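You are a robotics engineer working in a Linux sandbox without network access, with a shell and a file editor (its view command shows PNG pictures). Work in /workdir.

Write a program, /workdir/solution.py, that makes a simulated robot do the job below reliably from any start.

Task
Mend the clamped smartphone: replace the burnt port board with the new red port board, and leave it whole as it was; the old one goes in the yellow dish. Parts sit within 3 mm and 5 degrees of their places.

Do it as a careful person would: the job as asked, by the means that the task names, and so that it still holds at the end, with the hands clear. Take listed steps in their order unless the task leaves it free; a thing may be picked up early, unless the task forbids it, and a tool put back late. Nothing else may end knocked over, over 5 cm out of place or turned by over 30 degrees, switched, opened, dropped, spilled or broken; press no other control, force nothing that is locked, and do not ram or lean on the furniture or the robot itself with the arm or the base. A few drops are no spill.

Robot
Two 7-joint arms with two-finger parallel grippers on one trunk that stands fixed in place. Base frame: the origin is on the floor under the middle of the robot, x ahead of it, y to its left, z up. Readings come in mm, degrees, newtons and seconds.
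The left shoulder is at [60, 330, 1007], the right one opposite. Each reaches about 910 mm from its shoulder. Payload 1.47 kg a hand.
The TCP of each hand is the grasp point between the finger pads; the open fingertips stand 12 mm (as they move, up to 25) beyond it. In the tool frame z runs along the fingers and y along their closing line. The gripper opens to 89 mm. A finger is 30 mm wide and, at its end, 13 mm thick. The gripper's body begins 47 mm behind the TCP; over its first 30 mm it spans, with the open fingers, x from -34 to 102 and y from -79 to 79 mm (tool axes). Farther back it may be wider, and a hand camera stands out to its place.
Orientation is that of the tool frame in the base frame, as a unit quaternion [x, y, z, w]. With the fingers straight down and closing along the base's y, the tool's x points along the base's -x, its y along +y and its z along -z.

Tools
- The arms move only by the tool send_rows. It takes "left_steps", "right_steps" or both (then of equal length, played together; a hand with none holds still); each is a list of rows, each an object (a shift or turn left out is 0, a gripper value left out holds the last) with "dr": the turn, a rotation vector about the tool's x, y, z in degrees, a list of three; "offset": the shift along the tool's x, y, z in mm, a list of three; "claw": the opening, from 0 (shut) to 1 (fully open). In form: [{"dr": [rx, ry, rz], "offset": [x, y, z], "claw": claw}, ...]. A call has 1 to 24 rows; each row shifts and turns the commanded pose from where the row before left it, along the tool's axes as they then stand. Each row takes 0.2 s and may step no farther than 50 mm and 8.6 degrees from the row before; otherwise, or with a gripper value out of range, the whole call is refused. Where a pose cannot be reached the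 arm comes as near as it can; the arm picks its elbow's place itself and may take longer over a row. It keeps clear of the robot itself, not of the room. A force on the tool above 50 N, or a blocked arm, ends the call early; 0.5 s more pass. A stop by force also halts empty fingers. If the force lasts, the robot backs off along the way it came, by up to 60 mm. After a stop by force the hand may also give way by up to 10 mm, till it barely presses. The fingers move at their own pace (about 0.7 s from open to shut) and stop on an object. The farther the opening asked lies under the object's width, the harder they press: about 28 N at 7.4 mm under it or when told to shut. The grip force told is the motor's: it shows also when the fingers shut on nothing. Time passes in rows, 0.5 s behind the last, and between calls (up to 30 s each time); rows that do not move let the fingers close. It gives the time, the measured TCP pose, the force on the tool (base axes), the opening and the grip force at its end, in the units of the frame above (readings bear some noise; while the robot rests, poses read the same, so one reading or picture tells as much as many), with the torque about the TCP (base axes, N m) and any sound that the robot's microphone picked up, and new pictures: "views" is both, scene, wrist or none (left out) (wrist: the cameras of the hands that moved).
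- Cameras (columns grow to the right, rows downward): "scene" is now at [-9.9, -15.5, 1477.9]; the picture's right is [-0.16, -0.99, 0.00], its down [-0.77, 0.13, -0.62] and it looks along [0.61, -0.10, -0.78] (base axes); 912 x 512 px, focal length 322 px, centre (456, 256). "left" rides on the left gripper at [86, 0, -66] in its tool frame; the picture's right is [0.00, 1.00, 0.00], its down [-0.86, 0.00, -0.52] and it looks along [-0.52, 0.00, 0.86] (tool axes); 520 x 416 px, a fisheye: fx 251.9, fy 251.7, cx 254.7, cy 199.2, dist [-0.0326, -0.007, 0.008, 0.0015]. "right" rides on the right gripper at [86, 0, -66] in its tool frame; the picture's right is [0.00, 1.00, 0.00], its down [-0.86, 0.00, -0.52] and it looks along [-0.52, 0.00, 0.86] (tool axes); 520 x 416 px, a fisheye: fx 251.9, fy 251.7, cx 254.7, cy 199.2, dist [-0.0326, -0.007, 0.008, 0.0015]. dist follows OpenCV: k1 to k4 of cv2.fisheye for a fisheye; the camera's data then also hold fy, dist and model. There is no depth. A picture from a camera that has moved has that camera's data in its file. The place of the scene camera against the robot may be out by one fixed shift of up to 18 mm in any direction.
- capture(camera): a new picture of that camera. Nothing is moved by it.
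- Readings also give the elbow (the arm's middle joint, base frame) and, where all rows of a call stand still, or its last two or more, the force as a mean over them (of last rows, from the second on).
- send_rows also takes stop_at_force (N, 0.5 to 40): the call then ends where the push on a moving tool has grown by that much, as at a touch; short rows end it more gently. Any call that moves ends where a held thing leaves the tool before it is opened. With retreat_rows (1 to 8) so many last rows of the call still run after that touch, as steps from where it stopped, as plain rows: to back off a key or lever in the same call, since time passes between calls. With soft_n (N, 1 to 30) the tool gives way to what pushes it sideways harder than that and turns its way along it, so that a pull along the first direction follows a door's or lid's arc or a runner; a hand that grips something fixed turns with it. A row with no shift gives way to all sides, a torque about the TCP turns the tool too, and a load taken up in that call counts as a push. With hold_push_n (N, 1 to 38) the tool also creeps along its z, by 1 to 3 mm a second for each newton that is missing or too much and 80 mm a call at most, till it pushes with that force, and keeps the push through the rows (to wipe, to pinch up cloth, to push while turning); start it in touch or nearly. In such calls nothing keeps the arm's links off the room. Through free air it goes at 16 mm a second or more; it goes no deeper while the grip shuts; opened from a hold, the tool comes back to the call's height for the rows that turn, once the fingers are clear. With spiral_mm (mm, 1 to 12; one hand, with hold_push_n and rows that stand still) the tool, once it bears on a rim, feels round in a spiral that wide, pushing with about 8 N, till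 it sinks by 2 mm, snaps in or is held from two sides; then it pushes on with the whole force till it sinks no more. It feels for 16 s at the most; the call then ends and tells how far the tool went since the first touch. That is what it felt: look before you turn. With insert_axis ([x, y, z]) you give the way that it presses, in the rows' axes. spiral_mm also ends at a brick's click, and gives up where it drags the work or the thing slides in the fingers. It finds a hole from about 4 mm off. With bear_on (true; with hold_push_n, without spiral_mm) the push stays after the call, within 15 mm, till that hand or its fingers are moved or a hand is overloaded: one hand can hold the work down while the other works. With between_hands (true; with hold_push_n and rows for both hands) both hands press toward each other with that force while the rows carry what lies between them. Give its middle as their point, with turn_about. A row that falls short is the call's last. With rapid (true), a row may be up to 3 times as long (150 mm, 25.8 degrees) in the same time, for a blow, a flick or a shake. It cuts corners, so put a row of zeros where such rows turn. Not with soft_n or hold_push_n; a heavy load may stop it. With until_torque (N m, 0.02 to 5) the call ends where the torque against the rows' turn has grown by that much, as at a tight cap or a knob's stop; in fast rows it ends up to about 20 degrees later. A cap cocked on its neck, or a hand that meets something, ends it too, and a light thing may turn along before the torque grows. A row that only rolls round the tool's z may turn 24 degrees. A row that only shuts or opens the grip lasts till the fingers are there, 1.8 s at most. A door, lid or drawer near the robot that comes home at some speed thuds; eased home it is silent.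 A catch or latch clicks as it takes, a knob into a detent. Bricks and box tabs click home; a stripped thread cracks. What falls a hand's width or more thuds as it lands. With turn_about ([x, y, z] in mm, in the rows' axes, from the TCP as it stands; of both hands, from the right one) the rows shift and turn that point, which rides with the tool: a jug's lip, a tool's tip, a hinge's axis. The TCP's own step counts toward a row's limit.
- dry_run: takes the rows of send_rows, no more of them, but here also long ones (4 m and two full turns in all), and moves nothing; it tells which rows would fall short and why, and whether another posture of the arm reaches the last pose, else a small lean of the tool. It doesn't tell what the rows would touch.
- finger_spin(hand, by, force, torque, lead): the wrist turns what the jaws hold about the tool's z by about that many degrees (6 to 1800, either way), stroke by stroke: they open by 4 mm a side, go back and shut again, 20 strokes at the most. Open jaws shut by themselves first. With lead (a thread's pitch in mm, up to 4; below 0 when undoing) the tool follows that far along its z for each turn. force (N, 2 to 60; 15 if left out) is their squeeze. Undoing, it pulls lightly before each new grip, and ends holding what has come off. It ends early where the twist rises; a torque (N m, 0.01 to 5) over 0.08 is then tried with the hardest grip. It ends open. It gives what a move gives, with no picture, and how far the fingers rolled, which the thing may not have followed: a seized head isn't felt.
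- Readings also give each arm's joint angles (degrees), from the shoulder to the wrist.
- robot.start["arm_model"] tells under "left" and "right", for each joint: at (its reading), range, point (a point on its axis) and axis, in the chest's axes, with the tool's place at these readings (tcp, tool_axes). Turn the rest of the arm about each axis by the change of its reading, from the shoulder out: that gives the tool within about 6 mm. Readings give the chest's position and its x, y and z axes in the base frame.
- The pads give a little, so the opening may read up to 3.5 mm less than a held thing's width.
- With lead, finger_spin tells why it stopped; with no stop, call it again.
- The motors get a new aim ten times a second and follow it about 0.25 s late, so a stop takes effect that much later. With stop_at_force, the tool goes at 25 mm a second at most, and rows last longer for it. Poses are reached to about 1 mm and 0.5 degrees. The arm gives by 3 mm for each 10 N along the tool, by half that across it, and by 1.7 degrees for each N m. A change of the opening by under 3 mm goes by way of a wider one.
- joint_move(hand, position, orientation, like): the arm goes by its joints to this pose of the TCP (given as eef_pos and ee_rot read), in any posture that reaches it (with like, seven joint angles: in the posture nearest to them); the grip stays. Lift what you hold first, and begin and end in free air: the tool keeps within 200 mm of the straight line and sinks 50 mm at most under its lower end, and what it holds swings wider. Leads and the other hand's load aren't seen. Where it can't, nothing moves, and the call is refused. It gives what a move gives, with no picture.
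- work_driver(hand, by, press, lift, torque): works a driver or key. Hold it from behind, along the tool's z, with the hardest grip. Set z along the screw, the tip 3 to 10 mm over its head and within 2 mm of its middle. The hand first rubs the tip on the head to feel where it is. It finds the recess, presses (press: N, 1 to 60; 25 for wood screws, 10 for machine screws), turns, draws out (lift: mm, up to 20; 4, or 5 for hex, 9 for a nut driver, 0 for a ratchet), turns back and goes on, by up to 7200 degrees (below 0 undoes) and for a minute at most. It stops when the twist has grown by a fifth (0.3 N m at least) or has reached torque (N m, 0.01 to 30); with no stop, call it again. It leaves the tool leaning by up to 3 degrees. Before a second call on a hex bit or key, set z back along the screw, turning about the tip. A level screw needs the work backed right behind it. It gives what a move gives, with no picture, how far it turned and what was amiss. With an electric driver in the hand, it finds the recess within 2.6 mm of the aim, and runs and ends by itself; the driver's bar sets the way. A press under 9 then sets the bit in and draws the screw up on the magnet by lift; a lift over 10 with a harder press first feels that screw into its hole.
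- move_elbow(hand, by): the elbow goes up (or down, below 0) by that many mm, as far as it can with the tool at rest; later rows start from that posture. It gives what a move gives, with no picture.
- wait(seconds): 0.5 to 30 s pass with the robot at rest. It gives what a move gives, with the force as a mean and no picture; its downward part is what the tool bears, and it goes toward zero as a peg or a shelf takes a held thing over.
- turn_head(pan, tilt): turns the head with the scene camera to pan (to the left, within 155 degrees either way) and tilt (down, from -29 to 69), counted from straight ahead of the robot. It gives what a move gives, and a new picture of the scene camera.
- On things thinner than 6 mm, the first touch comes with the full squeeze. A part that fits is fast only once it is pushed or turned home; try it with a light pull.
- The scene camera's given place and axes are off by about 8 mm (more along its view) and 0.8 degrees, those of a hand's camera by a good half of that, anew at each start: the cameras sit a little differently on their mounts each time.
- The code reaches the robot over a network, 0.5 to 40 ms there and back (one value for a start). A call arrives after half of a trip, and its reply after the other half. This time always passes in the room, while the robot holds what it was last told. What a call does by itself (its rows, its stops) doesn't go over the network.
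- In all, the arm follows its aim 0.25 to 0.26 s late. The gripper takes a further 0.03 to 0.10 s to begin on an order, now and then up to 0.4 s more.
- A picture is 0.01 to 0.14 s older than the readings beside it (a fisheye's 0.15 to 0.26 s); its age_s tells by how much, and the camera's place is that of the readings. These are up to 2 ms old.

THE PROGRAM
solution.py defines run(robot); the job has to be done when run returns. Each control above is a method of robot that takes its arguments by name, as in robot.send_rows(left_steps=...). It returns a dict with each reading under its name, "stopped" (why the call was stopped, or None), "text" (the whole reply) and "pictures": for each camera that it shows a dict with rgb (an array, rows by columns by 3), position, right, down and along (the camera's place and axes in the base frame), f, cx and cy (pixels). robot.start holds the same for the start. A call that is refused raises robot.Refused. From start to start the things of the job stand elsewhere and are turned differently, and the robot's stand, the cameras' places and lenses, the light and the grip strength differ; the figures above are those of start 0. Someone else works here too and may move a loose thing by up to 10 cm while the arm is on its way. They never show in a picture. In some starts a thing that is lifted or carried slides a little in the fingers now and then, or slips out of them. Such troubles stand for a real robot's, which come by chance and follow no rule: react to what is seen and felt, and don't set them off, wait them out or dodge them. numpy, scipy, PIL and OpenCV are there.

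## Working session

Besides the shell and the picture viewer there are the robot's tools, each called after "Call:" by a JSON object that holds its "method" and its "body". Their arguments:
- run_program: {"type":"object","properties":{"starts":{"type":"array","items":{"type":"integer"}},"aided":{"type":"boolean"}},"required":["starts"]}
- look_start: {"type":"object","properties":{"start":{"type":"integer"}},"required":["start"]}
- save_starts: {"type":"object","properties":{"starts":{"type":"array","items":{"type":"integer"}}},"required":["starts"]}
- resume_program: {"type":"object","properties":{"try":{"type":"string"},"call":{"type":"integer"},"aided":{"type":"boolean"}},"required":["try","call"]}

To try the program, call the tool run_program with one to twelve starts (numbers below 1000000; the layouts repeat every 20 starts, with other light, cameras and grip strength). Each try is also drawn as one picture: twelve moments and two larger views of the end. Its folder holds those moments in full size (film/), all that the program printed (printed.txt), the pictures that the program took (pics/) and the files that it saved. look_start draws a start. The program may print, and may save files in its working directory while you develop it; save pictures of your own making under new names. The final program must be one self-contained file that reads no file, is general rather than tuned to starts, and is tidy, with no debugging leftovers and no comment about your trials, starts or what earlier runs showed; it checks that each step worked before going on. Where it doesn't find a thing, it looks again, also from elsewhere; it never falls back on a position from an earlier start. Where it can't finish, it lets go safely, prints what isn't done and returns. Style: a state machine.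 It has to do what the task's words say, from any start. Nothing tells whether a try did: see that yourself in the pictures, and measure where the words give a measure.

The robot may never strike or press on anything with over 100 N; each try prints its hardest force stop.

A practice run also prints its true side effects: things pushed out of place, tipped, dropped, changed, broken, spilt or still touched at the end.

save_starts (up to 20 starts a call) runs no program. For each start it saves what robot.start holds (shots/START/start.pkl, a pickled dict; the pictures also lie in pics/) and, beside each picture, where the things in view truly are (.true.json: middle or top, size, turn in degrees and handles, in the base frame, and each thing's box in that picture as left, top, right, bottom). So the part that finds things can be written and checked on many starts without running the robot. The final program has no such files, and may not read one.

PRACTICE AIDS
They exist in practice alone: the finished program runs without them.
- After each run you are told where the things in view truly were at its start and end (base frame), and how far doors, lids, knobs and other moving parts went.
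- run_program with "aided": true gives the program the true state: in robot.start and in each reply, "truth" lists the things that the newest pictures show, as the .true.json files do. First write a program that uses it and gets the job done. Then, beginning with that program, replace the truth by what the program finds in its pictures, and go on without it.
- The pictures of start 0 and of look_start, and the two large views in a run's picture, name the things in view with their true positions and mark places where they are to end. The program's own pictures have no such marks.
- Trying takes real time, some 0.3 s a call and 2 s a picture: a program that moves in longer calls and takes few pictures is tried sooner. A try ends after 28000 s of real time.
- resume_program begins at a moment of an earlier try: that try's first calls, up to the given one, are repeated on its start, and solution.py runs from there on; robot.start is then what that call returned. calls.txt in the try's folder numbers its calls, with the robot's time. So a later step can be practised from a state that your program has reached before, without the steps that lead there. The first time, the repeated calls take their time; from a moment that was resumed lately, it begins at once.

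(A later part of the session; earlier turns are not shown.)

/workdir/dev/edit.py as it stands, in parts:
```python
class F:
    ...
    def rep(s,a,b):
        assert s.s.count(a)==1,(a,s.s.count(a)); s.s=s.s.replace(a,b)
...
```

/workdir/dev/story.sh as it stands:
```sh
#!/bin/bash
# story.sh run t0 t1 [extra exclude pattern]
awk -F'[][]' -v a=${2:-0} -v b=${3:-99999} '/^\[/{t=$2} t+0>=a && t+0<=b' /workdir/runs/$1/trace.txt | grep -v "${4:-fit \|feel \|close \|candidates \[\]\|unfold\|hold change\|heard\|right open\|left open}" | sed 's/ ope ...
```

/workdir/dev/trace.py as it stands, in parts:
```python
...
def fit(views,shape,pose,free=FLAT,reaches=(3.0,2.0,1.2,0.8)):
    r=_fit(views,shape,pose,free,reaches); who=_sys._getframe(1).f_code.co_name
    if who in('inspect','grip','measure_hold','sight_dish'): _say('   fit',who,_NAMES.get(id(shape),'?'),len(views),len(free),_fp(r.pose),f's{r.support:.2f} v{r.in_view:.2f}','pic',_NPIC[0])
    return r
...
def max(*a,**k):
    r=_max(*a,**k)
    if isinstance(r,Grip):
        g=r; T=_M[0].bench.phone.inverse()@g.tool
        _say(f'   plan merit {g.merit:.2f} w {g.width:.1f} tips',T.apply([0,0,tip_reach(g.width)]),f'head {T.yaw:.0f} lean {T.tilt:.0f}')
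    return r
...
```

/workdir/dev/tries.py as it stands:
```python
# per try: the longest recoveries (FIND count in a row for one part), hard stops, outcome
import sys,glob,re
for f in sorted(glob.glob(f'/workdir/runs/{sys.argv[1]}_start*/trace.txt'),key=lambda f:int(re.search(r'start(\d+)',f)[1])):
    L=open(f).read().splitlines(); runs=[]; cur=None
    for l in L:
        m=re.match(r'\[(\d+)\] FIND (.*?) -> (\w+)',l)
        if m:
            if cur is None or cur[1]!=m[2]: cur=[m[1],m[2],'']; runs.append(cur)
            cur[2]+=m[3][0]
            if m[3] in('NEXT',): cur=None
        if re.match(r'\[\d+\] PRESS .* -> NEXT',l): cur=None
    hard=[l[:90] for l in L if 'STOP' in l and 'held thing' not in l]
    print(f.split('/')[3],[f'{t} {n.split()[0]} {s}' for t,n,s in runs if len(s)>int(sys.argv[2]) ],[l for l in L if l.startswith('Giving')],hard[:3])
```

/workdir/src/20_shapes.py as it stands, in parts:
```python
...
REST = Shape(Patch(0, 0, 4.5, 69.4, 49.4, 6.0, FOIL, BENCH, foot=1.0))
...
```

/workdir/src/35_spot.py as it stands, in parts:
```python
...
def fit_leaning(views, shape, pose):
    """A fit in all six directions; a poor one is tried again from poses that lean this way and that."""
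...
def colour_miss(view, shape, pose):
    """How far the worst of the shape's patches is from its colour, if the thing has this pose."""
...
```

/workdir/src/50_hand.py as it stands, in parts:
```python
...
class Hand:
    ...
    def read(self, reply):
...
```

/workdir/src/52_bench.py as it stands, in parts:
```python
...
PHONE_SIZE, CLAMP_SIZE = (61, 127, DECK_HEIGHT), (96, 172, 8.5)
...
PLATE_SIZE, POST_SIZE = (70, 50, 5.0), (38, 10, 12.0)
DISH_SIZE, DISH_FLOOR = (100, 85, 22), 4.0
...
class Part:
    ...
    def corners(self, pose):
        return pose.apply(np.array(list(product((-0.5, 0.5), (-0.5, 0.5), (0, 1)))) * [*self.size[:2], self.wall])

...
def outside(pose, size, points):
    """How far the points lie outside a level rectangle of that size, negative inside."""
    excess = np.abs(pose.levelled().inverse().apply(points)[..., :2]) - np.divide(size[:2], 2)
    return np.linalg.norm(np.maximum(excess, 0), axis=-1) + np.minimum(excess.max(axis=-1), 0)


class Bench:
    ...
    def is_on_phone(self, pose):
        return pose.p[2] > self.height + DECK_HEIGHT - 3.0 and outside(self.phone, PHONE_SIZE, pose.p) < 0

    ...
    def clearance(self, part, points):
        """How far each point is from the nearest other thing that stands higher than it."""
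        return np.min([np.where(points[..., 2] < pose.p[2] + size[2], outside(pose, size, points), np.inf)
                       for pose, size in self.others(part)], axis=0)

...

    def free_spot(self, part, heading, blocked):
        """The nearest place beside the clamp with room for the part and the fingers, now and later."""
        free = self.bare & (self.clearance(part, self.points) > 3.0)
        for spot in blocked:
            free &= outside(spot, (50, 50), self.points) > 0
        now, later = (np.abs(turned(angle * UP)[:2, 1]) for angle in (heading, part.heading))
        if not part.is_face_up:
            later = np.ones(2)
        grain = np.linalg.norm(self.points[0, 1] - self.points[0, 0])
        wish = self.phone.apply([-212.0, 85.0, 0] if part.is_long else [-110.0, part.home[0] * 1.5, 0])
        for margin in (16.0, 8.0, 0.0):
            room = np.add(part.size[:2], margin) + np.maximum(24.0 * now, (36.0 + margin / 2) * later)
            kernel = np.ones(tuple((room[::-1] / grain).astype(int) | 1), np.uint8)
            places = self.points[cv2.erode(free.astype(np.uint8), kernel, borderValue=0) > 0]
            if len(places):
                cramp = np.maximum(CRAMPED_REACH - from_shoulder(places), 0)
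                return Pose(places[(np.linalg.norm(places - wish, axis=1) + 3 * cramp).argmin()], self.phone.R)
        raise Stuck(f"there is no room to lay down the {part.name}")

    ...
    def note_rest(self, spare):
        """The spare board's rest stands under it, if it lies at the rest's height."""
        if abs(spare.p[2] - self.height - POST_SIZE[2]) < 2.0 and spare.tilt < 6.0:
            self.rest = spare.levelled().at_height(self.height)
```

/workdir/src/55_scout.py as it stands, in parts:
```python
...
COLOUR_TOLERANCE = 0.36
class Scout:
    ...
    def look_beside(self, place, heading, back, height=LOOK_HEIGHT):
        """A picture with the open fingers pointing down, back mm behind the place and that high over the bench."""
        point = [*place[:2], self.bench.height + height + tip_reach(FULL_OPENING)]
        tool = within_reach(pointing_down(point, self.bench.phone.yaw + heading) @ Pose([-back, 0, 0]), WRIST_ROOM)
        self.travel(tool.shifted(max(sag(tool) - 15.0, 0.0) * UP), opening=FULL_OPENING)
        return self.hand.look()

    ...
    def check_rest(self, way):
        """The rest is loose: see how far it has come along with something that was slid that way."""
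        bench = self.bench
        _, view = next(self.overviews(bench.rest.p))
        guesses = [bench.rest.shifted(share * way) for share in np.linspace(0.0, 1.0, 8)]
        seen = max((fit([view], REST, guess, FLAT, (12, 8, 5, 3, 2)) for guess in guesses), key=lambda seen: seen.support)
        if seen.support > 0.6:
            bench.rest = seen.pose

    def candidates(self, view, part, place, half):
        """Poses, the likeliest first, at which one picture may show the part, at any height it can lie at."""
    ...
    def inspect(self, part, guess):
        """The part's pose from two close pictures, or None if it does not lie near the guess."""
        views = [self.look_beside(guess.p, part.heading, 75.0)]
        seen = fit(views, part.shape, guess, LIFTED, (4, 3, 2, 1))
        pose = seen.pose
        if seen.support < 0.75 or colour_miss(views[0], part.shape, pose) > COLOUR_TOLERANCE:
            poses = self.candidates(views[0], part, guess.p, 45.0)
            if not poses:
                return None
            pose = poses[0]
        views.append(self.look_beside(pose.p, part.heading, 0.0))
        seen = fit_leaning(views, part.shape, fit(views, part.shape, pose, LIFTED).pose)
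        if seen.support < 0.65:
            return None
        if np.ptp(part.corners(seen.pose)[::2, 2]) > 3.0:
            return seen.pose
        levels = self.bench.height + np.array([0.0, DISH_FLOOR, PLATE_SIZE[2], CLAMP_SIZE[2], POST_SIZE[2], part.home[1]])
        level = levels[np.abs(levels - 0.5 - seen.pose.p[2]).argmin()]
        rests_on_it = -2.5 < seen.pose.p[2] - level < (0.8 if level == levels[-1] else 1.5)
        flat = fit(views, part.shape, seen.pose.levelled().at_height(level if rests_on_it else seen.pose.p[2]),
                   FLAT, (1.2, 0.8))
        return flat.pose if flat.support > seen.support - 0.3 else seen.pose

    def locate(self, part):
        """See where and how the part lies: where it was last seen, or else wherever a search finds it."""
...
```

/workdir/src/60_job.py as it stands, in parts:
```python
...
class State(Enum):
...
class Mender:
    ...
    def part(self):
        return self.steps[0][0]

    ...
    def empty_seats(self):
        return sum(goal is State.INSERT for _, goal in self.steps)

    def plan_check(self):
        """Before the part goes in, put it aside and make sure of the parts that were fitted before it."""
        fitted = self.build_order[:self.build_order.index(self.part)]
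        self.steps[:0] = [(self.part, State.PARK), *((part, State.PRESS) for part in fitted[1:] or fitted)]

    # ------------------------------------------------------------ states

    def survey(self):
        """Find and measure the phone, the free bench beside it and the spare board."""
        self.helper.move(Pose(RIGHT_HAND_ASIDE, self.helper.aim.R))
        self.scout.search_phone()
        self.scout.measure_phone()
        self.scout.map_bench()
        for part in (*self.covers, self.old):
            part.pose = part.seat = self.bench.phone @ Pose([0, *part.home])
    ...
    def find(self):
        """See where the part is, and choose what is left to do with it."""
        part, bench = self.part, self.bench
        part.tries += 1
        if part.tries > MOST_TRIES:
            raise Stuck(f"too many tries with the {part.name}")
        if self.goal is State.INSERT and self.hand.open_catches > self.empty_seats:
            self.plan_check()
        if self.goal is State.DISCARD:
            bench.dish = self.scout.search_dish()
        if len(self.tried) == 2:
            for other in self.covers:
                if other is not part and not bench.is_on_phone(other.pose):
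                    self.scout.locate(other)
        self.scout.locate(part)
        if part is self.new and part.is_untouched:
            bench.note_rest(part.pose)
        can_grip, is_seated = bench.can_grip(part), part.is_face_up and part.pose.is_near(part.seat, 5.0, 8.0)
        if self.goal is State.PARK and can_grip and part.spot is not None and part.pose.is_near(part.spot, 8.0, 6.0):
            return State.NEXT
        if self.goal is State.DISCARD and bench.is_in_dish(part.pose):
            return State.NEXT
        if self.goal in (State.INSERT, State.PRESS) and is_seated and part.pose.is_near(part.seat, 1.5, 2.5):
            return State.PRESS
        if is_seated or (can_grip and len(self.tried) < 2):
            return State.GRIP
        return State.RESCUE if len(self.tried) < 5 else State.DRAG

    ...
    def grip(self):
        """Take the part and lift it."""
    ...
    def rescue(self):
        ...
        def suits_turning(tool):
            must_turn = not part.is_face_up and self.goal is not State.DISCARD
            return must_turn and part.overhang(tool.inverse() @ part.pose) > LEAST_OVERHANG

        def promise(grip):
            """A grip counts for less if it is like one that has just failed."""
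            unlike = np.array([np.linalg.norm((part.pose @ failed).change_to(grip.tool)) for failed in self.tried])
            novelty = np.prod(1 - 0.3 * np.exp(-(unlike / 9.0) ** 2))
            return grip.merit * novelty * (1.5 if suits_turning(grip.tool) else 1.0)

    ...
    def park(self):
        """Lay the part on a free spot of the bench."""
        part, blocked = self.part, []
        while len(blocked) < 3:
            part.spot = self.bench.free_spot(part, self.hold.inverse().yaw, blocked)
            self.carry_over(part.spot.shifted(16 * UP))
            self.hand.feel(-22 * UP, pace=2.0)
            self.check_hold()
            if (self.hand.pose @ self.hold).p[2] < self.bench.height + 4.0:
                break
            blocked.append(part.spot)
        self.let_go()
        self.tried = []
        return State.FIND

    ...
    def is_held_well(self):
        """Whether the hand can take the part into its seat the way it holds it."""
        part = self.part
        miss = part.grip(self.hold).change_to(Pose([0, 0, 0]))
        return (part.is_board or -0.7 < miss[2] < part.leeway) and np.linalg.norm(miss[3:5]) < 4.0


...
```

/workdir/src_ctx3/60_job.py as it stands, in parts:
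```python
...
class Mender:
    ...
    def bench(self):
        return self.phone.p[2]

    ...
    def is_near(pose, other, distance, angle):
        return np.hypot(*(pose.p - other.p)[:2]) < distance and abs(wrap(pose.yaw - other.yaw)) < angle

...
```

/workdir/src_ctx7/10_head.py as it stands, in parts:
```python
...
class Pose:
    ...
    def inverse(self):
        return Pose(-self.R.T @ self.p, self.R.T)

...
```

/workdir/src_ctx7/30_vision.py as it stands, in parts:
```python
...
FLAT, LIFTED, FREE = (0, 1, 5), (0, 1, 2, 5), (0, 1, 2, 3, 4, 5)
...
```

View /workdir/pics/t.png

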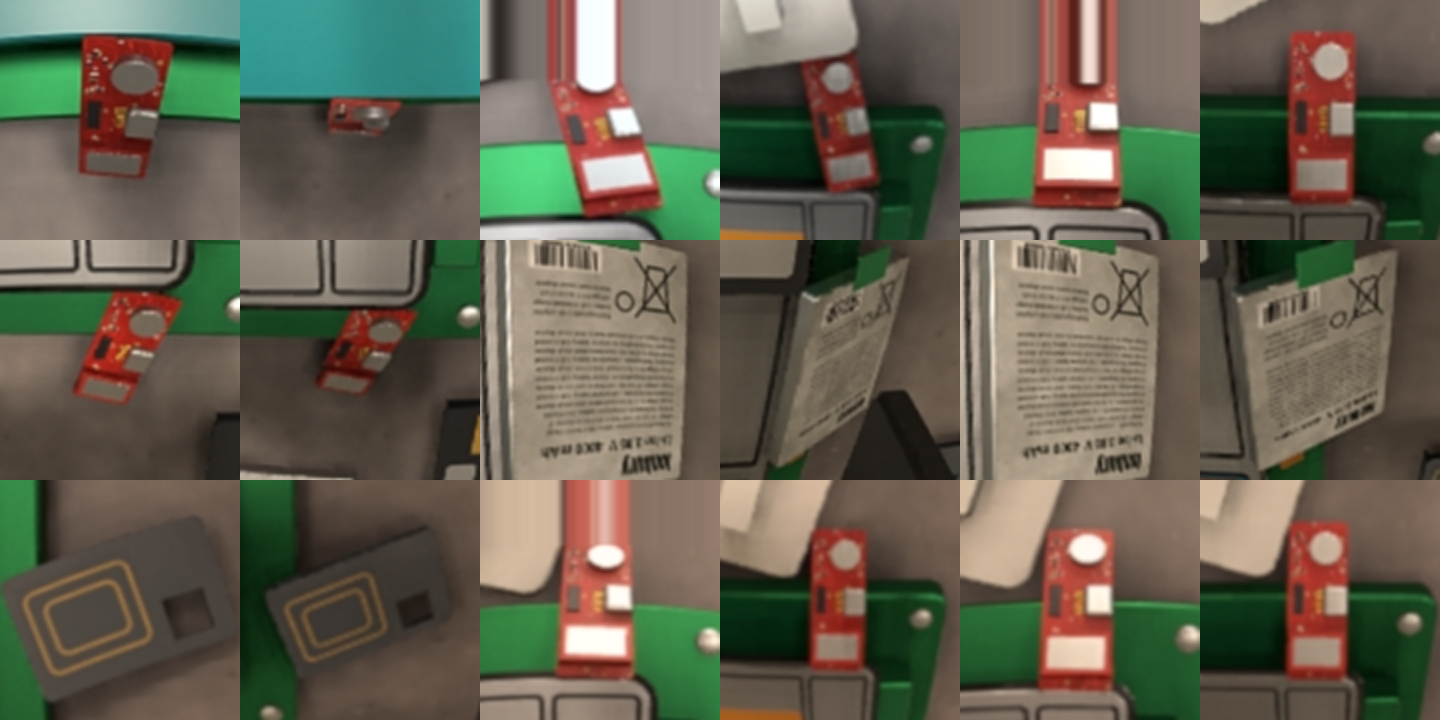

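```bash
cd /workdir; cp -r src src_ctx8; python3 - <<'E'
exec(open('dev/edit.py').read())
with F('src/55_scout.py') as rep:
    rep('''        views = [self.look_beside(guess.p, part.heading, 75.0)]
        seen = fit(views, part.shape, guess, LIFTED, (4, 3, 2, 1))
        pose = seen.pose
        if seen.support < 0.75 or colour_miss(views[0], part.shape, pose) > COLOUR_TOLERANCE:
            poses = self.candidates(views[0], part, guess.p, 45.0)
            if not poses:
                return None
            pose = poses[0]
        views.append(self.look_beside(pose.p, part.heading, 0.0))
        seen = fit_leaning(views, part.shape, fit(views, part.shape, pose, LIFTED).pose)
        if seen.support < 0.65:
            return None
        if np.ptp(part.corners(seen.pose)[::2, 2]) > 3.0:
            return seen.pose
        levels = self.bench.height + np.array([0.0, DISH_FLOOR, PLATE_SIZE[2], CLAMP_SIZE[2], POST_SIZE[2], part.home[1]])
        level''','''        def fit_both(poses):
            return [fit_leaning(views, part.shape, fit(views, part.shape, pose, LIFTED).pose) for pose in poses]

        views = [self.look_beside(guess.p, part.heading, 75.0)]
        seen = fit(views, part.shape, guess, LIFTED, (4, 3, 2, 1))
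        is_there = seen.support > 0.75 and colour_miss(views[0], part.shape, seen.pose) < COLOUR_TOLERANCE
        poses = [seen.pose] if is_there else []
        if not (is_there and part.pose is not None and seen.pose.is_near(part.pose, 4.0, 6.0)):
            poses += self.candidates(views[0], part, guess.p, 45.0)
        place = [*poses, guess][0].p
        views.append(self.look_beside(place, part.heading, 0.0))
        fits = fit_both(poses)
        if all(seen.support < 0.75 for seen in fits):
            fits += fit_both(self.candidates(views[1], part, place, 45.0))
        seen = max(fits, key=lambda seen: seen.support, default=None)
        return None if seen is None or seen.support < 0.65 else self.laid_flat(views, part, seen)

    def laid_flat(self, views, part, seen):
        """The pose of the fit, made level and set on what bears the part if the pictures allow that."""
        if np.ptp(part.corners(seen.pose)[::2, 2]) > 3.0:
            return seen.pose
        levels = self.bench.height + np.r_[0.0, DISH_FLOOR, PLATE_SIZE[2], CLAMP_SIZE[2], POST_SIZE[2], part.home[1]]
        level''')
    rep('''        seen = max((fit([view], REST, guess, FLAT, (12, 8, 5, 3, 2)) for guess in guesses), key=lambda seen: seen.support)
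''','''        fits = [fit([view], REST, guess, FLAT, (12, 8, 5, 3, 2)) for guess in guesses]
        seen = max(fits, key=lambda seen: seen.support)
''')
with F('src/52_bench.py') as rep:
    rep('''    def free_spot(self, part, heading, blocked):
        """The nearest place beside the clamp with room for the part and the fingers, now and later."""
        free = self.bare & (self.clearance(part, self.points) > 3.0)
        for spot in blocked:
            free &= outside(spot, (50, 50), self.points) > 0
''','''    def avoid(self, spot):
        """Something has come to lie at this spot."""
        self.bare &= outside(spot, (40, 40), self.points) > 0

    def free_spot(self, part, heading):
        """The nearest place beside the clamp with room for the part and the fingers, now and later."""
        free = self.bare & (self.clearance(part, self.points) > 3.0)
''')
with F('src/60_job.py') as rep:
    rep('''        if len(self.tried) == 2:
            for other in self.covers:
                if other is not part and not bench.is_on_phone(other.pose):
                    self.scout.locate(other)
        self.scout.locate(part)
        if part is self.new and part.is_untouched:
            bench.note_rest(part.pose)
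        can_grip, is_seated = bench.can_grip(part), part.is_face_up and part.pose.is_near(part.seat, 5.0, 8.0)
        if self.goal is State.PARK and can_grip and part.spot is not None and part.pose.is_near(part.spot, 8.0, 6.0):
''','''        self.scout.locate(part)
        if part is self.new and part.is_untouched:
            bench.note_rest(part.pose)
        is_parked = part.spot is not None and part.pose.is_near(part.spot, 8.0, 6.0)
        if len(self.tried) == 2 or (is_parked and part.pose.tilt > 5.0):
            self.review_parking(is_parked)
        can_grip, is_seated = bench.can_grip(part), part.is_face_up and part.pose.is_near(part.seat, 5.0, 8.0)
        if self.goal is State.PARK and can_grip and is_parked:
''')
    rep('''    # ------------------------------------------------------------ states
''','''    def review_parking(self, is_parked):
        """Something is in the part's way: see where the other parts are now, and give up its spot."""
        if is_parked:
            self.bench.avoid(self.part.spot)
        for other in self.covers:
            if other is not self.part and not self.bench.is_on_phone(other.pose):
                self.scout.locate(other)

    # ------------------------------------------------------------ states
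''')
    rep('''        part, blocked = self.part, []
        while len(blocked) < 3:
            part.spot = self.bench.free_spot(part, self.hold.inverse().yaw, blocked)
''','''        part = self.part
        for _ in range(3):
            part.spot = self.bench.free_spot(part, self.hold.inverse().yaw)
''')
    rep("            blocked.append(part.spot)\n","            self.bench.avoid(part.spot)\n")
    rep("(1.5 if suits_turning(grip.tool) else 1.0)","(2.0 if suits_turning(grip.tool) else 1.0)")
E
cat dev/mk.sh; dev/mk.sh dev/trace.py dev/drop.py; python3 -c "import solution"; awk 'length>120{print FILENAME": "FNR}' src/*.py; rm -f trace.txt; cat dev/flip.py
```

```text
#!/bin/bash
cd /workdir; cat src/[1-6]*.py "$@" > solution.py; python3 -m py_compile solution.py


# ---- development only: turn each parked part face down
_flipped={'back shell','battery','aerial frame'}
_next=Mender.next_step
def _next2(s):
    p=s.part
    if s.goal is State.PARK and p.name not in _flipped:
        _flipped.add(p.name)
        for k in range(3):
            p.shape=Shape(*p.face.patches); turned_=False
            try:
                st=s.rescue()
                turned_=st is State.TURN_OVER
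                if turned_: st=s.turn_over()
                if st is State.PARK: s.park()
            finally: p.shape=p.face
            if turned_: break
            s.scout.locate(p)
        _say('FLIPPED',p.name,_NPIC[0],_fp(p.pose))
        if p is not s.old: return State.FIND
    return _next(s)
Mender.next_step=_next2
_i=Mender.__init__
def _i2(s,r):
    _i(s,r); s.steps.insert(5,(s.new,State.PARK)); s.steps.insert(4,(s.old,State.PARK))
Mender.__init__=_i2
MOST_TRIES=14
```

Call:
{"method": "run_program", "body": {"starts": [114,115,119,103,106,107,108,110,113,116], "aided": true}}

```text
start 114: the program ran to its end; ended at 866 s after 611 calls; force stops 0; side effects: none; picture: runs/051_start114/film.png
truly, at the start (base frame, mm): red port board middle [548.0, -67.0, 794.0], turned -77.0 degrees; back shell middle [495.0, 43.0, 807.0], turned -45.0 degrees; yellow dish top [651.0, -134.0, 784.0], turned -45.0 degrees; board rest middle [548.0, -67.0, 786.0], turned -77.0 degrees; felt cleaning pad middle [587.0, 220.0, 788.0]; yellow dish middle [651.0, -134.0, 791.0], turned -45.0 degrees; white parts tray middle [693.0, 128.0, 790.0], turned -45.0 degrees
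truly, at the end (base frame, mm): back shell middle [495.0, 43.0, 807.0], turned -45.0 degrees; burnt port board middle [651.0, -134.0, 786.0], turned -36.0 degrees; yellow dish top [650.0, -134.0, 784.0], turned -45.0 degrees; board rest middle [548.0, -67.0, 786.0], turned -77.0 degrees; yellow dish middle [650.0, -134.0, 791.0], turned -45.0 degrees; white parts tray middle [693.0, 128.0, 790.0], turned -45.0 degrees; felt cleaning pad middle [587.0, 220.0, 788.0]; precision screwdriver middle [831.0, 47.0, 788.0], turned 39.0 degrees; charging board middle [845.0, -59.0, 788.0], turned -37.0 degrees; fitted battery middle [877.0, -16.0, 788.0], turned -37.0 degrees; red scrap tray middle [799.0, 262.0, 800.0], turned -45.0 degrees; open phone middle [884.0, -7.0, 787.0], turned -37.0 degrees
truly, parts that move: tweezer leg turns from 0 (shut) to 4 (open) degrees: -0 at the start, -0 to -0 on the way, -0 at the end
The back shell left the fingers.
The aerial frame left the fingers.
The battery left the fingers.
The speaker left the fingers.
The burnt port board left the fingers.
The burnt port board left the fingers.
The red port board left the fingers.
The speaker left the fingers.
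The battery left the fingers.
The aerial frame left the fingers.
The back shell left the fingers.
The phone is mended and the burnt board lies in the dish.

start 115: the program ran to its end; ended at 1036 s after 702 calls; force stops 0; side effects: none; picture: runs/051_start115/film.png
truly, at the start (base frame, mm): red port board middle [646.0, 41.0, 794.0], turned -23.0 degrees; back shell middle [566.0, 113.0, 807.0], turned -45.0 degrees; yellow dish top [721.0, -63.0, 784.0], turned -45.0 degrees; felt cleaning pad middle [657.0, 290.0, 788.0]; board rest middle [646.0, 41.0, 786.0], turned -23.0 degrees; yellow dish middle [721.0, -63.0, 791.0], turned -45.0 degrees; white parts tray middle [764.0, 198.0, 790.0], turned -45.0 degrees
truly, at the end (base frame, mm): back shell middle [566.0, 113.0, 807.0], turned -45.0 degrees; burnt port board middle [722.0, -64.0, 786.0], turned -29.0 degrees; yellow dish top [721.0, -63.0, 784.0], turned -45.0 degrees; board rest middle [646.0, 41.0, 786.0], turned -23.0 degrees; felt cleaning pad middle [657.0, 290.0, 788.0]; white parts tray middle [764.0, 198.0, 790.0], turned -45.0 degrees; yellow dish middle [721.0, -63.0, 791.0], turned -45.0 degrees; steel tweezers middle [839.0, 151.0, 784.0], turned 50.0 degrees; tweezer leg middle [826.0, 142.0, 784.0], turned to -0.0 degrees (shut 0.0, open 4.0); precision screwdriver middle [902.0, 118.0, 788.0], turned 39.0 degrees; charging board middle [916.0, 12.0, 788.0], turned -37.0 degrees; red scrap tray middle [870.0, 333.0, 800.0], turned -45.0 degrees; fitted battery middle [948.0, 55.0, 788.0], turned -37.0 degrees; open phone middle [955.0, 64.0, 787.0], turned -37.0 degrees
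truly, parts that move: tweezer leg turns from 0 (shut) to 4 (open) degrees: -0 at the start, -0 to -0 on the way, -0 at the end; left brown drawer slides from 0 (shut) to 340 (open) mm: 0 at the start, 0 to 0 on the way, 0 at the end
The back shell left the fingers.
The aerial frame left the fingers.
The battery left the fingers.
The speaker left the fingers.
The burnt port board left the fingers.
The burnt port board left the fingers.
The red port board left the fingers.
The speaker left the fingers.
The speaker left the fingers.
The battery left the fingers.
The aerial frame left the fingers.
The back shell left the fingers.
The phone is mended and the burnt board lies in the dish.

start 119: the program ran to its end; ended at 831 s after 590 calls; force stops 0; side effects: none; picture: runs/051_start119/film.png
truly, at the start (base frame, mm): red port board middle [508.0, -2.0, 794.0], turned -63.0 degrees; back shell middle [460.0, 78.0, 807.0], turned -45.0 degrees; yellow dish top [615.0, -99.0, 784.0], turned -45.0 degrees; board rest middle [508.0, -2.0, 786.0], turned -63.0 degrees; yellow dish middle [615.0, -99.0, 791.0], turned -45.0 degrees; felt cleaning pad middle [552.0, 255.0, 788.0]; white parts tray middle [658.0, 163.0, 790.0], turned -45.0 degrees; steel tweezers middle [733.0, 116.0, 784.0], turned 50.0 degrees; tweezer leg middle [720.0, 106.0, 784.0], turned to -0.0 degrees (shut 0.0, open 4.0); charging board middle [810.0, -23.0, 788.0], turned -37.0 degrees
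truly, at the end (base frame, mm): back shell middle [460.0, 78.0, 807.0], turned -45.0 degrees; burnt port board middle [616.0, -99.0, 786.0], turned -36.0 degrees; yellow dish top [615.0, -99.0, 784.0], turned -45.0 degrees; board rest middle [508.0, -2.0, 786.0], turned -63.0 degrees; yellow dish middle [615.0, -99.0, 791.0], turned -45.0 degrees; white parts tray middle [658.0, 163.0, 790.0], turned -45.0 degrees; felt cleaning pad middle [552.0, 255.0, 788.0]; precision screwdriver middle [796.0, 82.0, 788.0], turned 39.0 degrees; charging board middle [810.0, -23.0, 788.0], turned -37.0 degrees; fitted battery middle [842.0, 19.0, 788.0], turned -37.0 degrees; open phone middle [849.0, 28.0, 787.0], turned -37.0 degrees; red scrap tray middle [764.0, 297.0, 800.0], turned -45.0 degrees; rubber work mat middle [887.0, -4.0, 781.0], turned -45.0 degrees
truly, parts that move: tweezer leg turns from 0 (shut) to 4 (open) degrees: -0 at the start, -0 to -0 on the way, -0 at the end; left brown drawer slides from 0 (shut) to 340 (open) mm: 0 at the start, 0 to 0 on the way, 0 at the end
The back shell left the fingers.
The aerial frame left the fingers.
The battery left the fingers.
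The speaker left the fingers.
The burnt port board left the fingers.
The red port board left the fingers.
The speaker left the fingers.
The battery left the fingers.
The aerial frame left the fingers.
The back shell left the fingers.
The phone is mended and the burnt board lies in the dish.

start 103: the program ran to its end; ended at 896 s after 621 calls; force stops 0; side effects: none; picture: runs/051_start103/film.png
truly, at the start (base frame, mm): red port board middle [596.0, 56.0, 794.0], turned -17.0 degrees; back shell middle [530.0, 148.0, 807.0], turned -45.0 degrees; yellow dish top [686.0, -28.0, 784.0], turned -45.0 degrees; board rest middle [596.0, 56.0, 786.0], turned -17.0 degrees; yellow dish middle [686.0, -28.0, 791.0], turned -45.0 degrees; felt cleaning pad middle [622.0, 325.0, 788.0]; white parts tray middle [728.0, 233.0, 790.0], turned -45.0 degrees
truly, at the end (base frame, mm): back shell middle [530.0, 148.0, 807.0], turned -45.0 degrees; burnt port board middle [688.0, -26.0, 786.0], turned -28.0 degrees; yellow dish top [686.0, -29.0, 784.0], turned -45.0 degrees; board rest middle [596.0, 56.0, 786.0], turned -17.0 degrees; white parts tray middle [728.0, 233.0, 790.0], turned -45.0 degrees; yellow dish middle [686.0, -29.0, 791.0], turned -45.0 degrees; felt cleaning pad middle [622.0, 325.0, 788.0]; steel tweezers middle [804.0, 186.0, 784.0], turned 50.0 degrees; tweezer leg middle [791.0, 177.0, 784.0], turned to -0.0 degrees (shut 0.0, open 4.0); precision screwdriver middle [867.0, 153.0, 788.0], turned 39.0 degrees; charging board middle [880.0, 47.0, 788.0], turned -37.0 degrees; fitted battery middle [912.0, 90.0, 788.0], turned -37.0 degrees; open phone middle [919.0, 99.0, 787.0], turned -37.0 degrees; red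 scrap tray middle [834.0, 368.0, 800.0], turned -45.0 degrees; rubber work mat middle [958.0, 67.0, 781.0], turned -45.0 degrees
truly, parts that move: tweezer leg turns from 0 (shut) to 4 (open) degrees: -0 at the start, -0 to -0 on the way, -0 at the end
The back shell left the fingers.
The aerial frame left the fingers.
The battery left the fingers.
The speaker left the fingers.
The burnt port board left the fingers.
The red port board left the fingers.
The speaker left the fingers.
The battery left the fingers.
The battery left the fingers.
The aerial frame left the fingers.
The back shell left the fingers.
The phone is mended and the burnt board lies in the dish.

start 106: the program ran to its end; ended at 820 s after 559 calls; force stops 0; side effects: none; picture: runs/051_start106/film.png
truly, at the start (base frame, mm): red port board middle [533.0, -52.0, 794.0], turned -23.0 degrees; back shell middle [495.0, 43.0, 807.0], turned -45.0 degrees; yellow dish top [651.0, -134.0, 784.0], turned -45.0 degrees; felt cleaning pad middle [587.0, 220.0, 788.0]; board rest middle [533.0, -52.0, 786.0], turned -23.0 degrees; white parts tray middle [693.0, 128.0, 790.0], turned -45.0 degrees; yellow dish middle [651.0, -134.0, 791.0], turned -45.0 degrees; steel tweezers middle [768.0, 81.0, 784.0], turned 50.0 degrees; tweezer leg middle [756.0, 71.0, 784.0], turned to -0.0 degrees (shut 0.0, open 4.0)
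truly, at the end (base frame, mm): back shell middle [495.0, 43.0, 807.0], turned -45.0 degrees; burnt port board middle [650.0, -135.0, 786.0], turned -37.0 degrees; yellow dish top [651.0, -134.0, 784.0], turned -45.0 degrees; board rest middle [533.0, -52.0, 786.0], turned -23.0 degrees; white parts tray middle [693.0, 128.0, 790.0], turned -45.0 degrees; yellow dish middle [651.0, -134.0, 791.0], turned -45.0 degrees; felt cleaning pad middle [587.0, 220.0, 788.0]; tweezer leg middle [756.0, 71.0, 784.0], turned to -0.0 degrees (shut 0.0, open 4.0); precision screwdriver middle [831.0, 47.0, 788.0], turned 39.0 degrees; charging board middle [845.0, -59.0, 788.0], turned -37.0 degrees; fitted battery middle [877.0, -16.0, 788.0], turned -37.0 degrees; red scrap tray middle [799.0, 262.0, 800.0], turned -45.0 degrees; open phone middle [884.0, -7.0, 787.0], turned -37.0 degrees
truly, parts that move: tweezer leg turns from 0 (shut) to 4 (open) degrees: -0 at the start, -0 to -0 on the way, -0 at the end; left brown drawer slides from 0 (shut) to 340 (open) mm: 0 at the start, 0 to 0 on the way, 0 at the end
The back shell left the fingers.
The aerial frame left the fingers.
The battery left the fingers.
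The speaker left the fingers.
The burnt port board left the fingers.
The red port board left the fingers.
The speaker left the fingers.
The battery left the fingers.
The aerial frame left the fingers.
The aerial frame left the fingers.
The back shell left the fingers.
The phone is mended and the burnt board lies in the dish.

start 107: the program ran to its end; ended at 827 s after 584 calls; force stops 0; side effects: none; picture: runs/051_start107/film.png
truly, at the start (base frame, mm): red port board middle [552.0, 43.0, 794.0], turned -28.0 degrees; back shell middle [495.0, 113.0, 807.0], turned -45.0 degrees; yellow dish top [651.0, -63.0, 784.0], turned -45.0 degrees; felt cleaning pad middle [587.0, 290.0, 788.0]; board rest middle [552.0, 43.0, 786.0], turned -28.0 degrees; white parts tray middle [693.0, 198.0, 790.0], turned -45.0 degrees; yellow dish middle [651.0, -63.0, 791.0], turned -45.0 degrees; steel tweezers middle [768.0, 151.0, 784.0], turned 50.0 degrees; tweezer leg middle [756.0, 141.0, 784.0], turned to -0.0 degrees (shut 0.0, open 4.0)
truly, at the end (base frame, mm): back shell middle [495.0, 113.0, 807.0], turned -45.0 degrees; burnt port board middle [651.0, -63.0, 786.0], turned -33.0 degrees; yellow dish top [651.0, -63.0, 784.0], turned -45.0 degrees; board rest middle [552.0, 43.0, 786.0], turned -28.0 degrees; yellow dish middle [651.0, -63.0, 791.0], turned -45.0 degrees; white parts tray middle [693.0, 198.0, 790.0], turned -45.0 degrees; felt cleaning pad middle [587.0, 290.0, 788.0]; precision screwdriver middle [831.0, 118.0, 788.0], turned 39.0 degrees; charging board middle [845.0, 12.0, 788.0], turned -37.0 degrees; fitted battery middle [877.0, 55.0, 788.0], turned -37.0 degrees; open phone middle [884.0, 64.0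, 787.0], turned -37.0 degrees; red scrap tray middle [799.0, 333.0, 800.0], turned -45.0 degrees; rubber work mat middle [923.0, 32.0, 781.0], turned -45.0 degrees
truly, parts that move: tweezer leg turns from 0 (shut) to 4 (open) degrees: -0 at the start, -0 to -0 on the way, -0 at the end
The back shell left the fingers.
The aerial frame left the fingers.
The battery left the fingers.
The speaker left the fingers.
The burnt port board left the fingers.
The red port board left the fingers.
The speaker left the fingers.
The speaker left the fingers.
The battery left the fingers.
The aerial frame left the fingers.
The back shell left the fingers.
The phone is mended and the burnt board lies in the dish.

start 108: the program ran to its end; ended at 1756 s after 975 calls; force stops 0; side effects: none; picture: runs/051_start108/film.png
truly, at the start (base frame, mm): red port board middle [564.0, 18.0, 794.0], turned -55.0 degrees; back shell middle [495.0, 113.0, 807.0], turned -45.0 degrees; yellow dish top [651.0, -64.0, 784.0], turned -45.0 degrees; felt cleaning pad middle [587.0, 290.0, 788.0]; board rest middle [564.0, 18.0, 786.0], turned -55.0 degrees; yellow dish middle [651.0, -64.0, 791.0], turned -45.0 degrees; white parts tray middle [693.0, 198.0, 790.0], turned -45.0 degrees
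truly, at the end (base frame, mm): red port board middle [564.0, 18.0, 794.0], turned -55.0 degrees; speaker module middle [366.0, 141.0, 782.0], turned -45.0 degrees; pouch battery middle [408.0, 181.0, 783.0], turned -45.0 degrees; aerial frame middle [460.0, 236.0, 783.0], turned -45.0 degrees; back shell middle [407.0, 317.0, 784.0], turned -45.0 degrees; burnt port board middle [505.0, 123.0, 805.0], turned -45.0 degrees; yellow dish top [651.0, -64.0, 784.0], turned -45.0 degrees; board rest middle [564.0, 18.0, 786.0], turned -55.0 degrees; yellow dish middle [651.0, -64.0, 791.0], turned -45.0 degrees; white parts tray middle [693.0, 198.0, 790.0], turned -45.0 degrees; steel tweezers middle [768.0, 151.0, 784.0], turned 50.0 degrees; tweezer leg middle [756.0, 141.0, 784.0], turned to -0.0 degrees (shut 0.0, open 4.0); felt cleaning pad middle [587.0, 290.0, 788.0]; precision screwdriver middle [831.0, 117.0, 788.0], turned 39.0 degrees; charging board middle [845.0, 12.0, 788.0], turned -37.0 degrees; fitted battery middle [877.0, 54.0, 788.0], turned -37.0 degrees
truly, parts that move: tweezer leg turns from 0 (shut) to 4 (open) degrees: -0 at the start, -0 to -0 on the way, -0 at the end
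The back shell left the fingers.
The aerial frame left the fingers.
The battery left the fingers.
The speaker left the fingers.
The burnt port board left the fingers.
The burnt port board left the fingers.
The burnt port board left the fingers.
The burnt port board left the fingers.
The burnt port board left the fingers.
The burnt port board left the fingers.
The burnt port board left the fingers.
The burnt port board left the fingers.
The burnt port board left the fingers.
The burnt port board left the fingers.
The burnt port board left the fingers.
The burnt port board left the fingers.
The burnt port board left the fingers.
The burnt port board left the fingers.
The burnt port board left the fingers.
The burnt port board left the fingers.
The burnt port board left the fingers.
The burnt port board left the fingers.
The burnt port board left the fingers.
The burnt port board left the fingers.
The burnt port board left the fingers.
The burnt port board left the fingers.
The burnt port board left the fingers.
The burnt port board left the fingers.
The burnt port board left the fingers.
The burnt port board left the fingers.
Giving up: too many tries with the burnt port board
Not done: discard the burnt port board.
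Not done: insert the red port board.
Not done: insert the speaker.
Not done: insert the battery.
Not done: insert the aerial frame.
Not done: insert the back shell.

start 110: the program ran to its end; ended at 875 s after 636 calls; force stops 0; side effects: none; picture: runs/051_start110/film.png
truly, at the start (base frame, mm): red port board middle [550.0, 23.0, 794.0], turned -35.0 degrees; back shell middle [495.0, 113.0, 807.0], turned -45.0 degrees; yellow dish top [651.0, -64.0, 784.0], turned -45.0 degrees; board rest middle [550.0, 23.0, 786.0], turned -35.0 degrees; yellow dish middle [651.0, -64.0, 791.0], turned -45.0 degrees; felt cleaning pad middle [587.0, 290.0, 788.0]; white parts tray middle [693.0, 198.0, 790.0], turned -45.0 degrees
truly, at the end (base frame, mm): back shell middle [495.0, 113.0, 807.0], turned -45.0 degrees; burnt port board middle [650.0, -63.0, 786.0], turned -32.0 degrees; yellow dish top [650.0, -64.0, 784.0], turned -45.0 degrees; board rest middle [550.0, 23.0, 786.0], turned -35.0 degrees; yellow dish middle [650.0, -64.0, 791.0], turned -45.0 degrees; white parts tray middle [693.0, 198.0, 790.0], turned -45.0 degrees; tweezer leg middle [756.0, 141.0, 784.0], turned to -0.0 degrees (shut 0.0, open 4.0); felt cleaning pad middle [587.0, 290.0, 788.0]; precision screwdriver middle [831.0, 117.0, 788.0], turned 39.0 degrees; charging board middle [845.0, 12.0, 788.0], turned -37.0 degrees; fitted battery middle [877.0, 54.0, 788.0], turned -37.0 degrees; open phone middle [884.0, 64.0, 787.0], turned -37.0 degrees; red scrap tray middle [799.0, 332.0, 800.0], turned -45.0 degrees; rubber work mat middle [923.0, 32.0, 781.0], turned -45.0 degrees
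truly, parts that move: tweezer leg turns from 0 (shut) to 4 (open) degrees: -0 at the start, -0 to -0 on the way, -0 at the end
The back shell left the fingers.
The aerial frame left the fingers.
The battery left the fingers.
The speaker left the fingers.
The burnt port board left the fingers.
The red port board left the fingers.
The speaker left the fingers.
The battery left the fingers.
The aerial frame left the fingers.
The back shell left the fingers.
The phone is mended and the burnt board lies in the dish.

start 113: the program ran to its end; ended at 866 s after 601 calls; force stops 0; side effects: none; picture: runs/051_start113/film.png
truly, at the start (base frame, mm): red port board middle [626.0, 66.0, 794.0], turned -62.0 degrees; back shell middle [530.0, 149.0, 807.0], turned -45.0 degrees; yellow dish top [686.0, -28.0, 784.0], turned -45.0 degrees; board rest middle [626.0, 66.0, 786.0], turned -62.0 degrees; yellow dish middle [686.0, -28.0, 791.0], turned -45.0 degrees; felt cleaning pad middle [622.0, 326.0, 788.0]; white parts tray middle [728.0, 234.0, 790.0], turned -45.0 degrees
truly, at the end (base frame, mm): back shell middle [530.0, 149.0, 807.0], turned -45.0 degrees; burnt port board middle [686.0, -28.0, 786.0], turned -28.0 degrees; yellow dish top [686.0, -28.0, 784.0], turned -45.0 degrees; board rest middle [626.0, 66.0, 786.0], turned -62.0 degrees; white parts tray middle [728.0, 234.0, 790.0], turned -45.0 degrees; yellow dish middle [686.0, -28.0, 791.0], turned -45.0 degrees; felt cleaning pad middle [622.0, 326.0, 788.0]; steel tweezers middle [804.0, 187.0, 784.0], turned 50.0 degrees; tweezer leg middle [791.0, 177.0, 784.0], turned to -0.0 degrees (shut 0.0, open 4.0); precision screwdriver middle [867.0, 153.0,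 788.0], turned 39.0 degrees; charging board middle [880.0, 48.0, 788.0], turned -37.0 degrees; fitted battery middle [912.0, 90.0, 788.0], turned -37.0 degrees; open phone middle [919.0, 99.0, 787.0], turned -37.0 degrees; red scrap tray middle [834.0, 368.0, 800.0], turned -45.0 degrees; rubber work mat middle [958.0, 68.0, 781.0], turned -45.0 degrees
truly, parts that move: tweezer leg turns from 0 (shut) to 4 (open) degrees: -0 at the start, -0 to -0 on the way, -0 at the end
The back shell left the fingers.
The aerial frame left the fingers.
The battery left the fingers.
The speaker left the fingers.
The burnt port board left the fingers.
The red port board left the fingers.
The red port board left the fingers.
The speaker left the fingers.
The battery left the fingers.
The aerial frame left the fingers.
The back shell left the fingers.
The phone is mended and the burnt board lies in the dish.

start 116: the program ran to its end; ended at 1147 s after 682 calls; force stops 0; side effects: none; picture: runs/051_start116/film.png
truly, at the start (base frame, mm): red port board middle [553.0, -11.0, 794.0], turned -40.0 degrees; back shell middle [495.0, 113.0, 807.0], turned -45.0 degrees; yellow dish top [651.0, -64.0, 784.0], turned -45.0 degrees; felt cleaning pad middle [587.0, 290.0, 788.0]; board rest middle [553.0, -11.0, 786.0], turned -40.0 degrees; white parts tray middle [693.0, 198.0, 790.0], turned -45.0 degrees; steel tweezers middle [768.0, 151.0, 784.0], turned 50.0 degrees; tweezer leg middle [756.0, 141.0, 784.0], turned to -0.0 degrees (shut 0.0, open 4.0); yellow dish middle [651.0, -64.0, 791.0], turned -45.0 degrees
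truly, at the end (base frame, mm): back shell middle [495.0, 113.0, 807.0], turned -45.0 degrees; burnt port board middle [652.0, -64.0, 786.0], turned -34.0 degrees; yellow dish top [651.0, -63.0, 784.0], turned -45.0 degrees; board rest middle [553.0, -11.0, 786.0], turned -40.0 degrees; yellow dish middle [651.0, -63.0, 791.0], turned -45.0 degrees; white parts tray middle [693.0, 198.0, 790.0], turned -45.0 degrees; tweezer leg middle [756.0, 141.0, 784.0], turned to -0.0 degrees (shut 0.0, open 4.0); felt cleaning pad middle [587.0, 290.0, 788.0]; precision screwdriver middle [831.0, 117.0, 788.0], turned 39.0 degrees; charging board middle [845.0, 12.0, 788.0], turned -37.0 degrees; fitted battery middle [877.0, 54.0, 788.0], turned -37.0 degrees; open phone middle [884.0, 64.0, 787.0], turned -37.0 degrees; red scrap tray middle [799.0, 332.0, 800.0], turned -45.0 degrees; rubber work mat middle [923.0, 32.0, 781.0], turned -45.0 degrees
truly, parts that move: tweezer leg turns from 0 (shut) to 4 (open) degrees: -0 at the start, -0 to -0 on the way, -0 at the end
The back shell left the fingers.
The aerial frame left the fingers.
The battery left the fingers.
The speaker left the fingers.
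The burnt port board left the fingers.
The red port board left the fingers.
The speaker left the fingers.
The battery left the fingers.
The aerial frame left the fingers.
The back shell left the fingers.
The phone is mended and the burnt board lies in the dish.
```

```bash
cd /workdir; python3 dev/tries.py 051 4; grep -n "INJECT" runs/051_start108/trace.txt; dev/story.sh 051_start108 330 640 "candidates\|unfold\|hold change\|heard\|right open\|left open" | head -120
```

```text
051_start103 ['471 speaker GGRGP', '608 battery GGRGP'] [] []
051_start106 [] [] []
051_start107 ['435 speaker GGRRGP'] [] []
051_start108 ['247 speaker GRRRRRRRN', '630 burnt GGGRRRDGGRRRDGGRRRDGGRRRDGGRRR'] ['Giving up: too many tries with the burnt port board'] []
051_start110 [] [] []
051_start113 ['395 red GRRGP'] [] []
051_start114 [] [] []
051_start115 ['580 speaker GRGGP'] [] []
051_start116 [] [] []
051_start119 [] [] []
16:[84]    INJECT drop at (-56.3,-0.3,36.6;90.1 t0.1)
48:[144]    INJECT drop at (-74.7,36.3,36.5;-0.0)
69:[200]    INJECT drop at (-69.7,-7.1,36.8;-0.3 t0.1)
90:[262]    INJECT drop at (-50.8,-44.1,37.1;-0.1 t0.4)
211:[641]    INJECT drop at (-0.3,14.4,36.6;-0.0)
[368] fit inspect ? 1 4 (-56.4,-47.6,12.3;6.8) s0.13 v1.00 pic 48
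[374] FIND speaker -> RESCUE (-57.1,-70.0,6.1;-150.5 t16.4)
[374] plan merit 0.00 w 52.5 tips [-65.2 -55.45 13.54] head -63 lean 0
[374] RESCUE speaker -> DRAG (-57.1,-70.0,6.1;-150.5 t16.4)
[374] way [-42.5 -11.39 0. ]
[381] feel drag 2.0 True tips [-58.79 -70.71 8.8 ] part w 0.0
[386] TRUE speaker [-62. -69. 9.] 27 166
[386] dragged tips [-101.37 -82.11 1.9 ] f [ 0.6 -0.2 0.2]
[386] DRAG speaker -> FIND (-99.6,-81.4,0.0;-150.5)
[389] fit inspect ? 1 4 (-99.6,-81.4,0.0;-150.5) s0.00 v0.00 pic 50
[394] FIND speaker -> RESCUE (-61.3,-69.3,5.2;-152.8 t14.2)
[394] plan merit 0.00 w 52.7 tips [-68.98 -54.48 13.3 ] head -64 lean 0
[394] RESCUE speaker -> DRAG (-61.3,-69.3,5.2;-152.8 t14.2)
[394] way [-120. -0. 0.]
[402] feel drag 2.0 True tips [-62.95 -70.09 8. ] part w 0.0
[407] TRUE speaker [-66. -68. 8.] 23 168
[416] dragged tips [-182.64 -69.95 -0.7 ] f [ 1.2 -0.6 2.6]
[417] DRAG speaker -> FIND (-181.3,-69.3,0.0;-152.8)
[418] ELBOW send 135 [ 61. -29. -36.] tool [ 277. 84. -164.] -90
[420] fit inspect ? 1 4 (-181.3,-69.3,0.0;-152.8) s0.00 v0.00 pic 52
[423] ELBOW send 131 [ 61. -28. -36.] tool [ 279. 84. -164.] -90
[439] fit inspect ? 1 4 (-65.2,-67.9,8.5;-156.3 t14.8) s0.83 v1.00 pic 55
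[444] FIND speaker -> RESCUE (-65.7,-67.6,5.2;-156.8 t13.2)
[444] plan merit 0.00 w 52.8 tips [-72.36 -52.37 13.51] head -68 lean 0
[444] RESCUE speaker -> DRAG (-65.7,-67.6,5.2;-156.8 t13.2)
[444] way [-116. -0. 0.]
[453] feel drag 2.0 True tips [-65.57 -67.87 7.59] part w 0.1
[459] TRUE speaker [-71. -67. 8.] 21 169
[466] dragged tips [-181.47 -67.57 -0.71] f [ 2. -0.2 3.2]
[467] DRAG speaker -> FIND (-181.7,-67.6,0.0;-156.8)
[468] ELBOW send 143 [ 74. -34. -50.] tool [ 278. 86. -165.] -90
[470] ELBOW tuck 121 [ 47. -24. -21.] tool [ 278. 86. -166.] -90
[472] fit inspect ? 1 4 (-181.7,-67.6,0.0;-156.8) s0.00 v0.00 pic 57
[491] fit inspect ? 1 4 (-70.6,-67.0,3.6;-157.9) s0.77 v1.00 pic 60
[496] FIND speaker -> RESCUE (-70.5,-67.0,3.3;-159.3 t11.0)
[496] plan merit 0.00 w 52.9 tips [-76.56 -51.48 12.29] head -70 lean 0
[496] RESCUE speaker -> DRAG (-70.5,-67.0,3.3;-159.3 t11.0)
[496] way [-31.18 -18. 0. ]
[504] feel drag 2.0 True tips [-71.92 -67.44 6.79] part w 0.1
[508] TRUE speaker [-78. -71. 18.] 19 143
[508] dragged tips [-102.5 -85.69 3.9 ] f [ 0.9 -0.6 2.5]
[509] TRUE speaker [-74. -70. 7.] 20 169
[509] DRAG speaker -> FIND (-101.7,-85.0,0.0;-159.3)
[512] fit inspect ? 1 4 (-101.7,-85.0,0.0;-159.3) s0.00 v0.00 pic 62
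[516] FIND speaker -> RESCUE (-74.1,-69.8,3.5;-160.2 t10.5)
[516] plan merit 0.23 w 53.0 tips [-75.55 -67.47 6.95] head -70 lean 10
[516] RESCUE speaker -> DRAG (-74.1,-69.8,3.5;-160.2 t10.5)
[516] way [-27.05 -7.25 0. ]
[523] feel drag 2.0 True tips [-73.62 -71.22 6.5 ] part w 0.0
[527] TRUE speaker [-78. -71. 10.] 19 164
[527] dragged tips [-99.94 -78.62 4.1 ] f [ 1.6 -0.3 3.9]
[528] TRUE speaker [-78. -70. 2.] 19 180
[528] DRAG speaker -> FIND (-101.2,-77.0,0.0;-160.2)
[530] fit inspect ? 1 4 (-103.4,-79.9,-0.1;-161.3) s0.33 v1.00 pic 64
[535] FIND speaker -> RESCUE (-77.9,-71.4,0.0;-161.5)
[535] plan merit 0.00 w 53.0 tips [-83.09 -55.76 10.15] head -72 lean 0
[535] RESCUE speaker -> DRAG (-77.9,-71.4,0.0;-161.5)
[535] way [-23.18 -6.21 0. ]
[542] feel drag 2.0 True tips [-77.01 -72.02 0.3 ] part w 0.0
[544] TRUE speaker [-96. -76. 2.] 18 180
[544] dragged tips [-100.7 -77.44 0.3 ] f [ 0.2 -1. 3.4]
[545] DRAG speaker -> FIND (-101.0,-77.6,0.0;-161.5)
[549] fit inspect ? 1 4 (-96.7,-76.1,-1.0;-161.6) s0.93 v1.00 pic 66
[553] FIND speaker -> RESCUE (-96.7,-76.4,0.0;-161.5)
[553] plan merit 0.60 w 53.0 tips [-91.76 -91.1 1.15] head -71 lean 0
[560] feel rescue 1.5 True tips [-92.13 -90.72 -0.29] part w 58.9
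[562] close 35.099999999999994 w 53.0 gf 25.8 tip -0.29 fz 5.8
[565] TRUE speaker [-97. -75. 38.] 18 180
[565] feel rescue 20.0 False tips [-91.78 -90.93 35.11] part (-96.6,-76.7,35.4;-161.5 t0.1) w 53.0
[565] RESCUE speaker -> TURN_OVER (-96.7,-76.4,0.0;-161.5)
[571] TRUE speaker [-120. 12. 97.] -163 180
[571] TRUE speaker [-119. 18. 100.] -155 180
[573] TRUE speaker [-120. 19. 101.] -155 155
[573] feel turn_over 2.0 False tips [-119.42 18.24 101.71] part (-104.6,22.1,103.1;115.6 t65.3) w 21.0
[584] TRUE speaker [-121. 20. 103.] -155 155
[585] TRUE speaker [-119. 19. 100.] 25 25
[594] TURN_OVER speaker -> PARK (-96.7,-76.4,0.0;-161.5)
[607] feel park 2.0 True tips [-110.61 -56.99 0.14] part (-110.6,-72.0,0.4;-0.1 t0.2) w 53.2
[609] PARK speaker -> FIND (-110.6,-72.0,0.4;-0.1 t0.2)
[616] fit inspect SPEAKER 1 4 (-110.8,-71.4,-0.5;-0.2) s0.97 v1.00 pic 68
[619] FIND speaker -> NEXT (-110.8,-71.5,0.0;-0.2)
[623] fit sight_dish DISH 1 3 (234.8,-15.1,0.0;-179.9) s0.97 v1.00 pic 70
[628] fit inspect OLD_BOARD 1 4 (0.1,-48.8,23.7;-0.1) s1.00 v1.00 pic 71
[630] FIND burnt -> GRIP (-0.0,-48.9,23.4;-0.0) 
[633] fit grip OLD_BOARD 1 3 (-0.3,-49.2,23.4;-0.2) s0.95 v1.00 pic 73
[636] feel lower_to_board 1.5 True tips [ -5.31 -49.32 24.61] part w 20.5
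[638] close 15.0 w 16.4 gf 5.3 tip 0.94 fz 3.7
[639] GRIP burnt -> DISCARD (-0.3,-49.2,23.4;-0.2)
```

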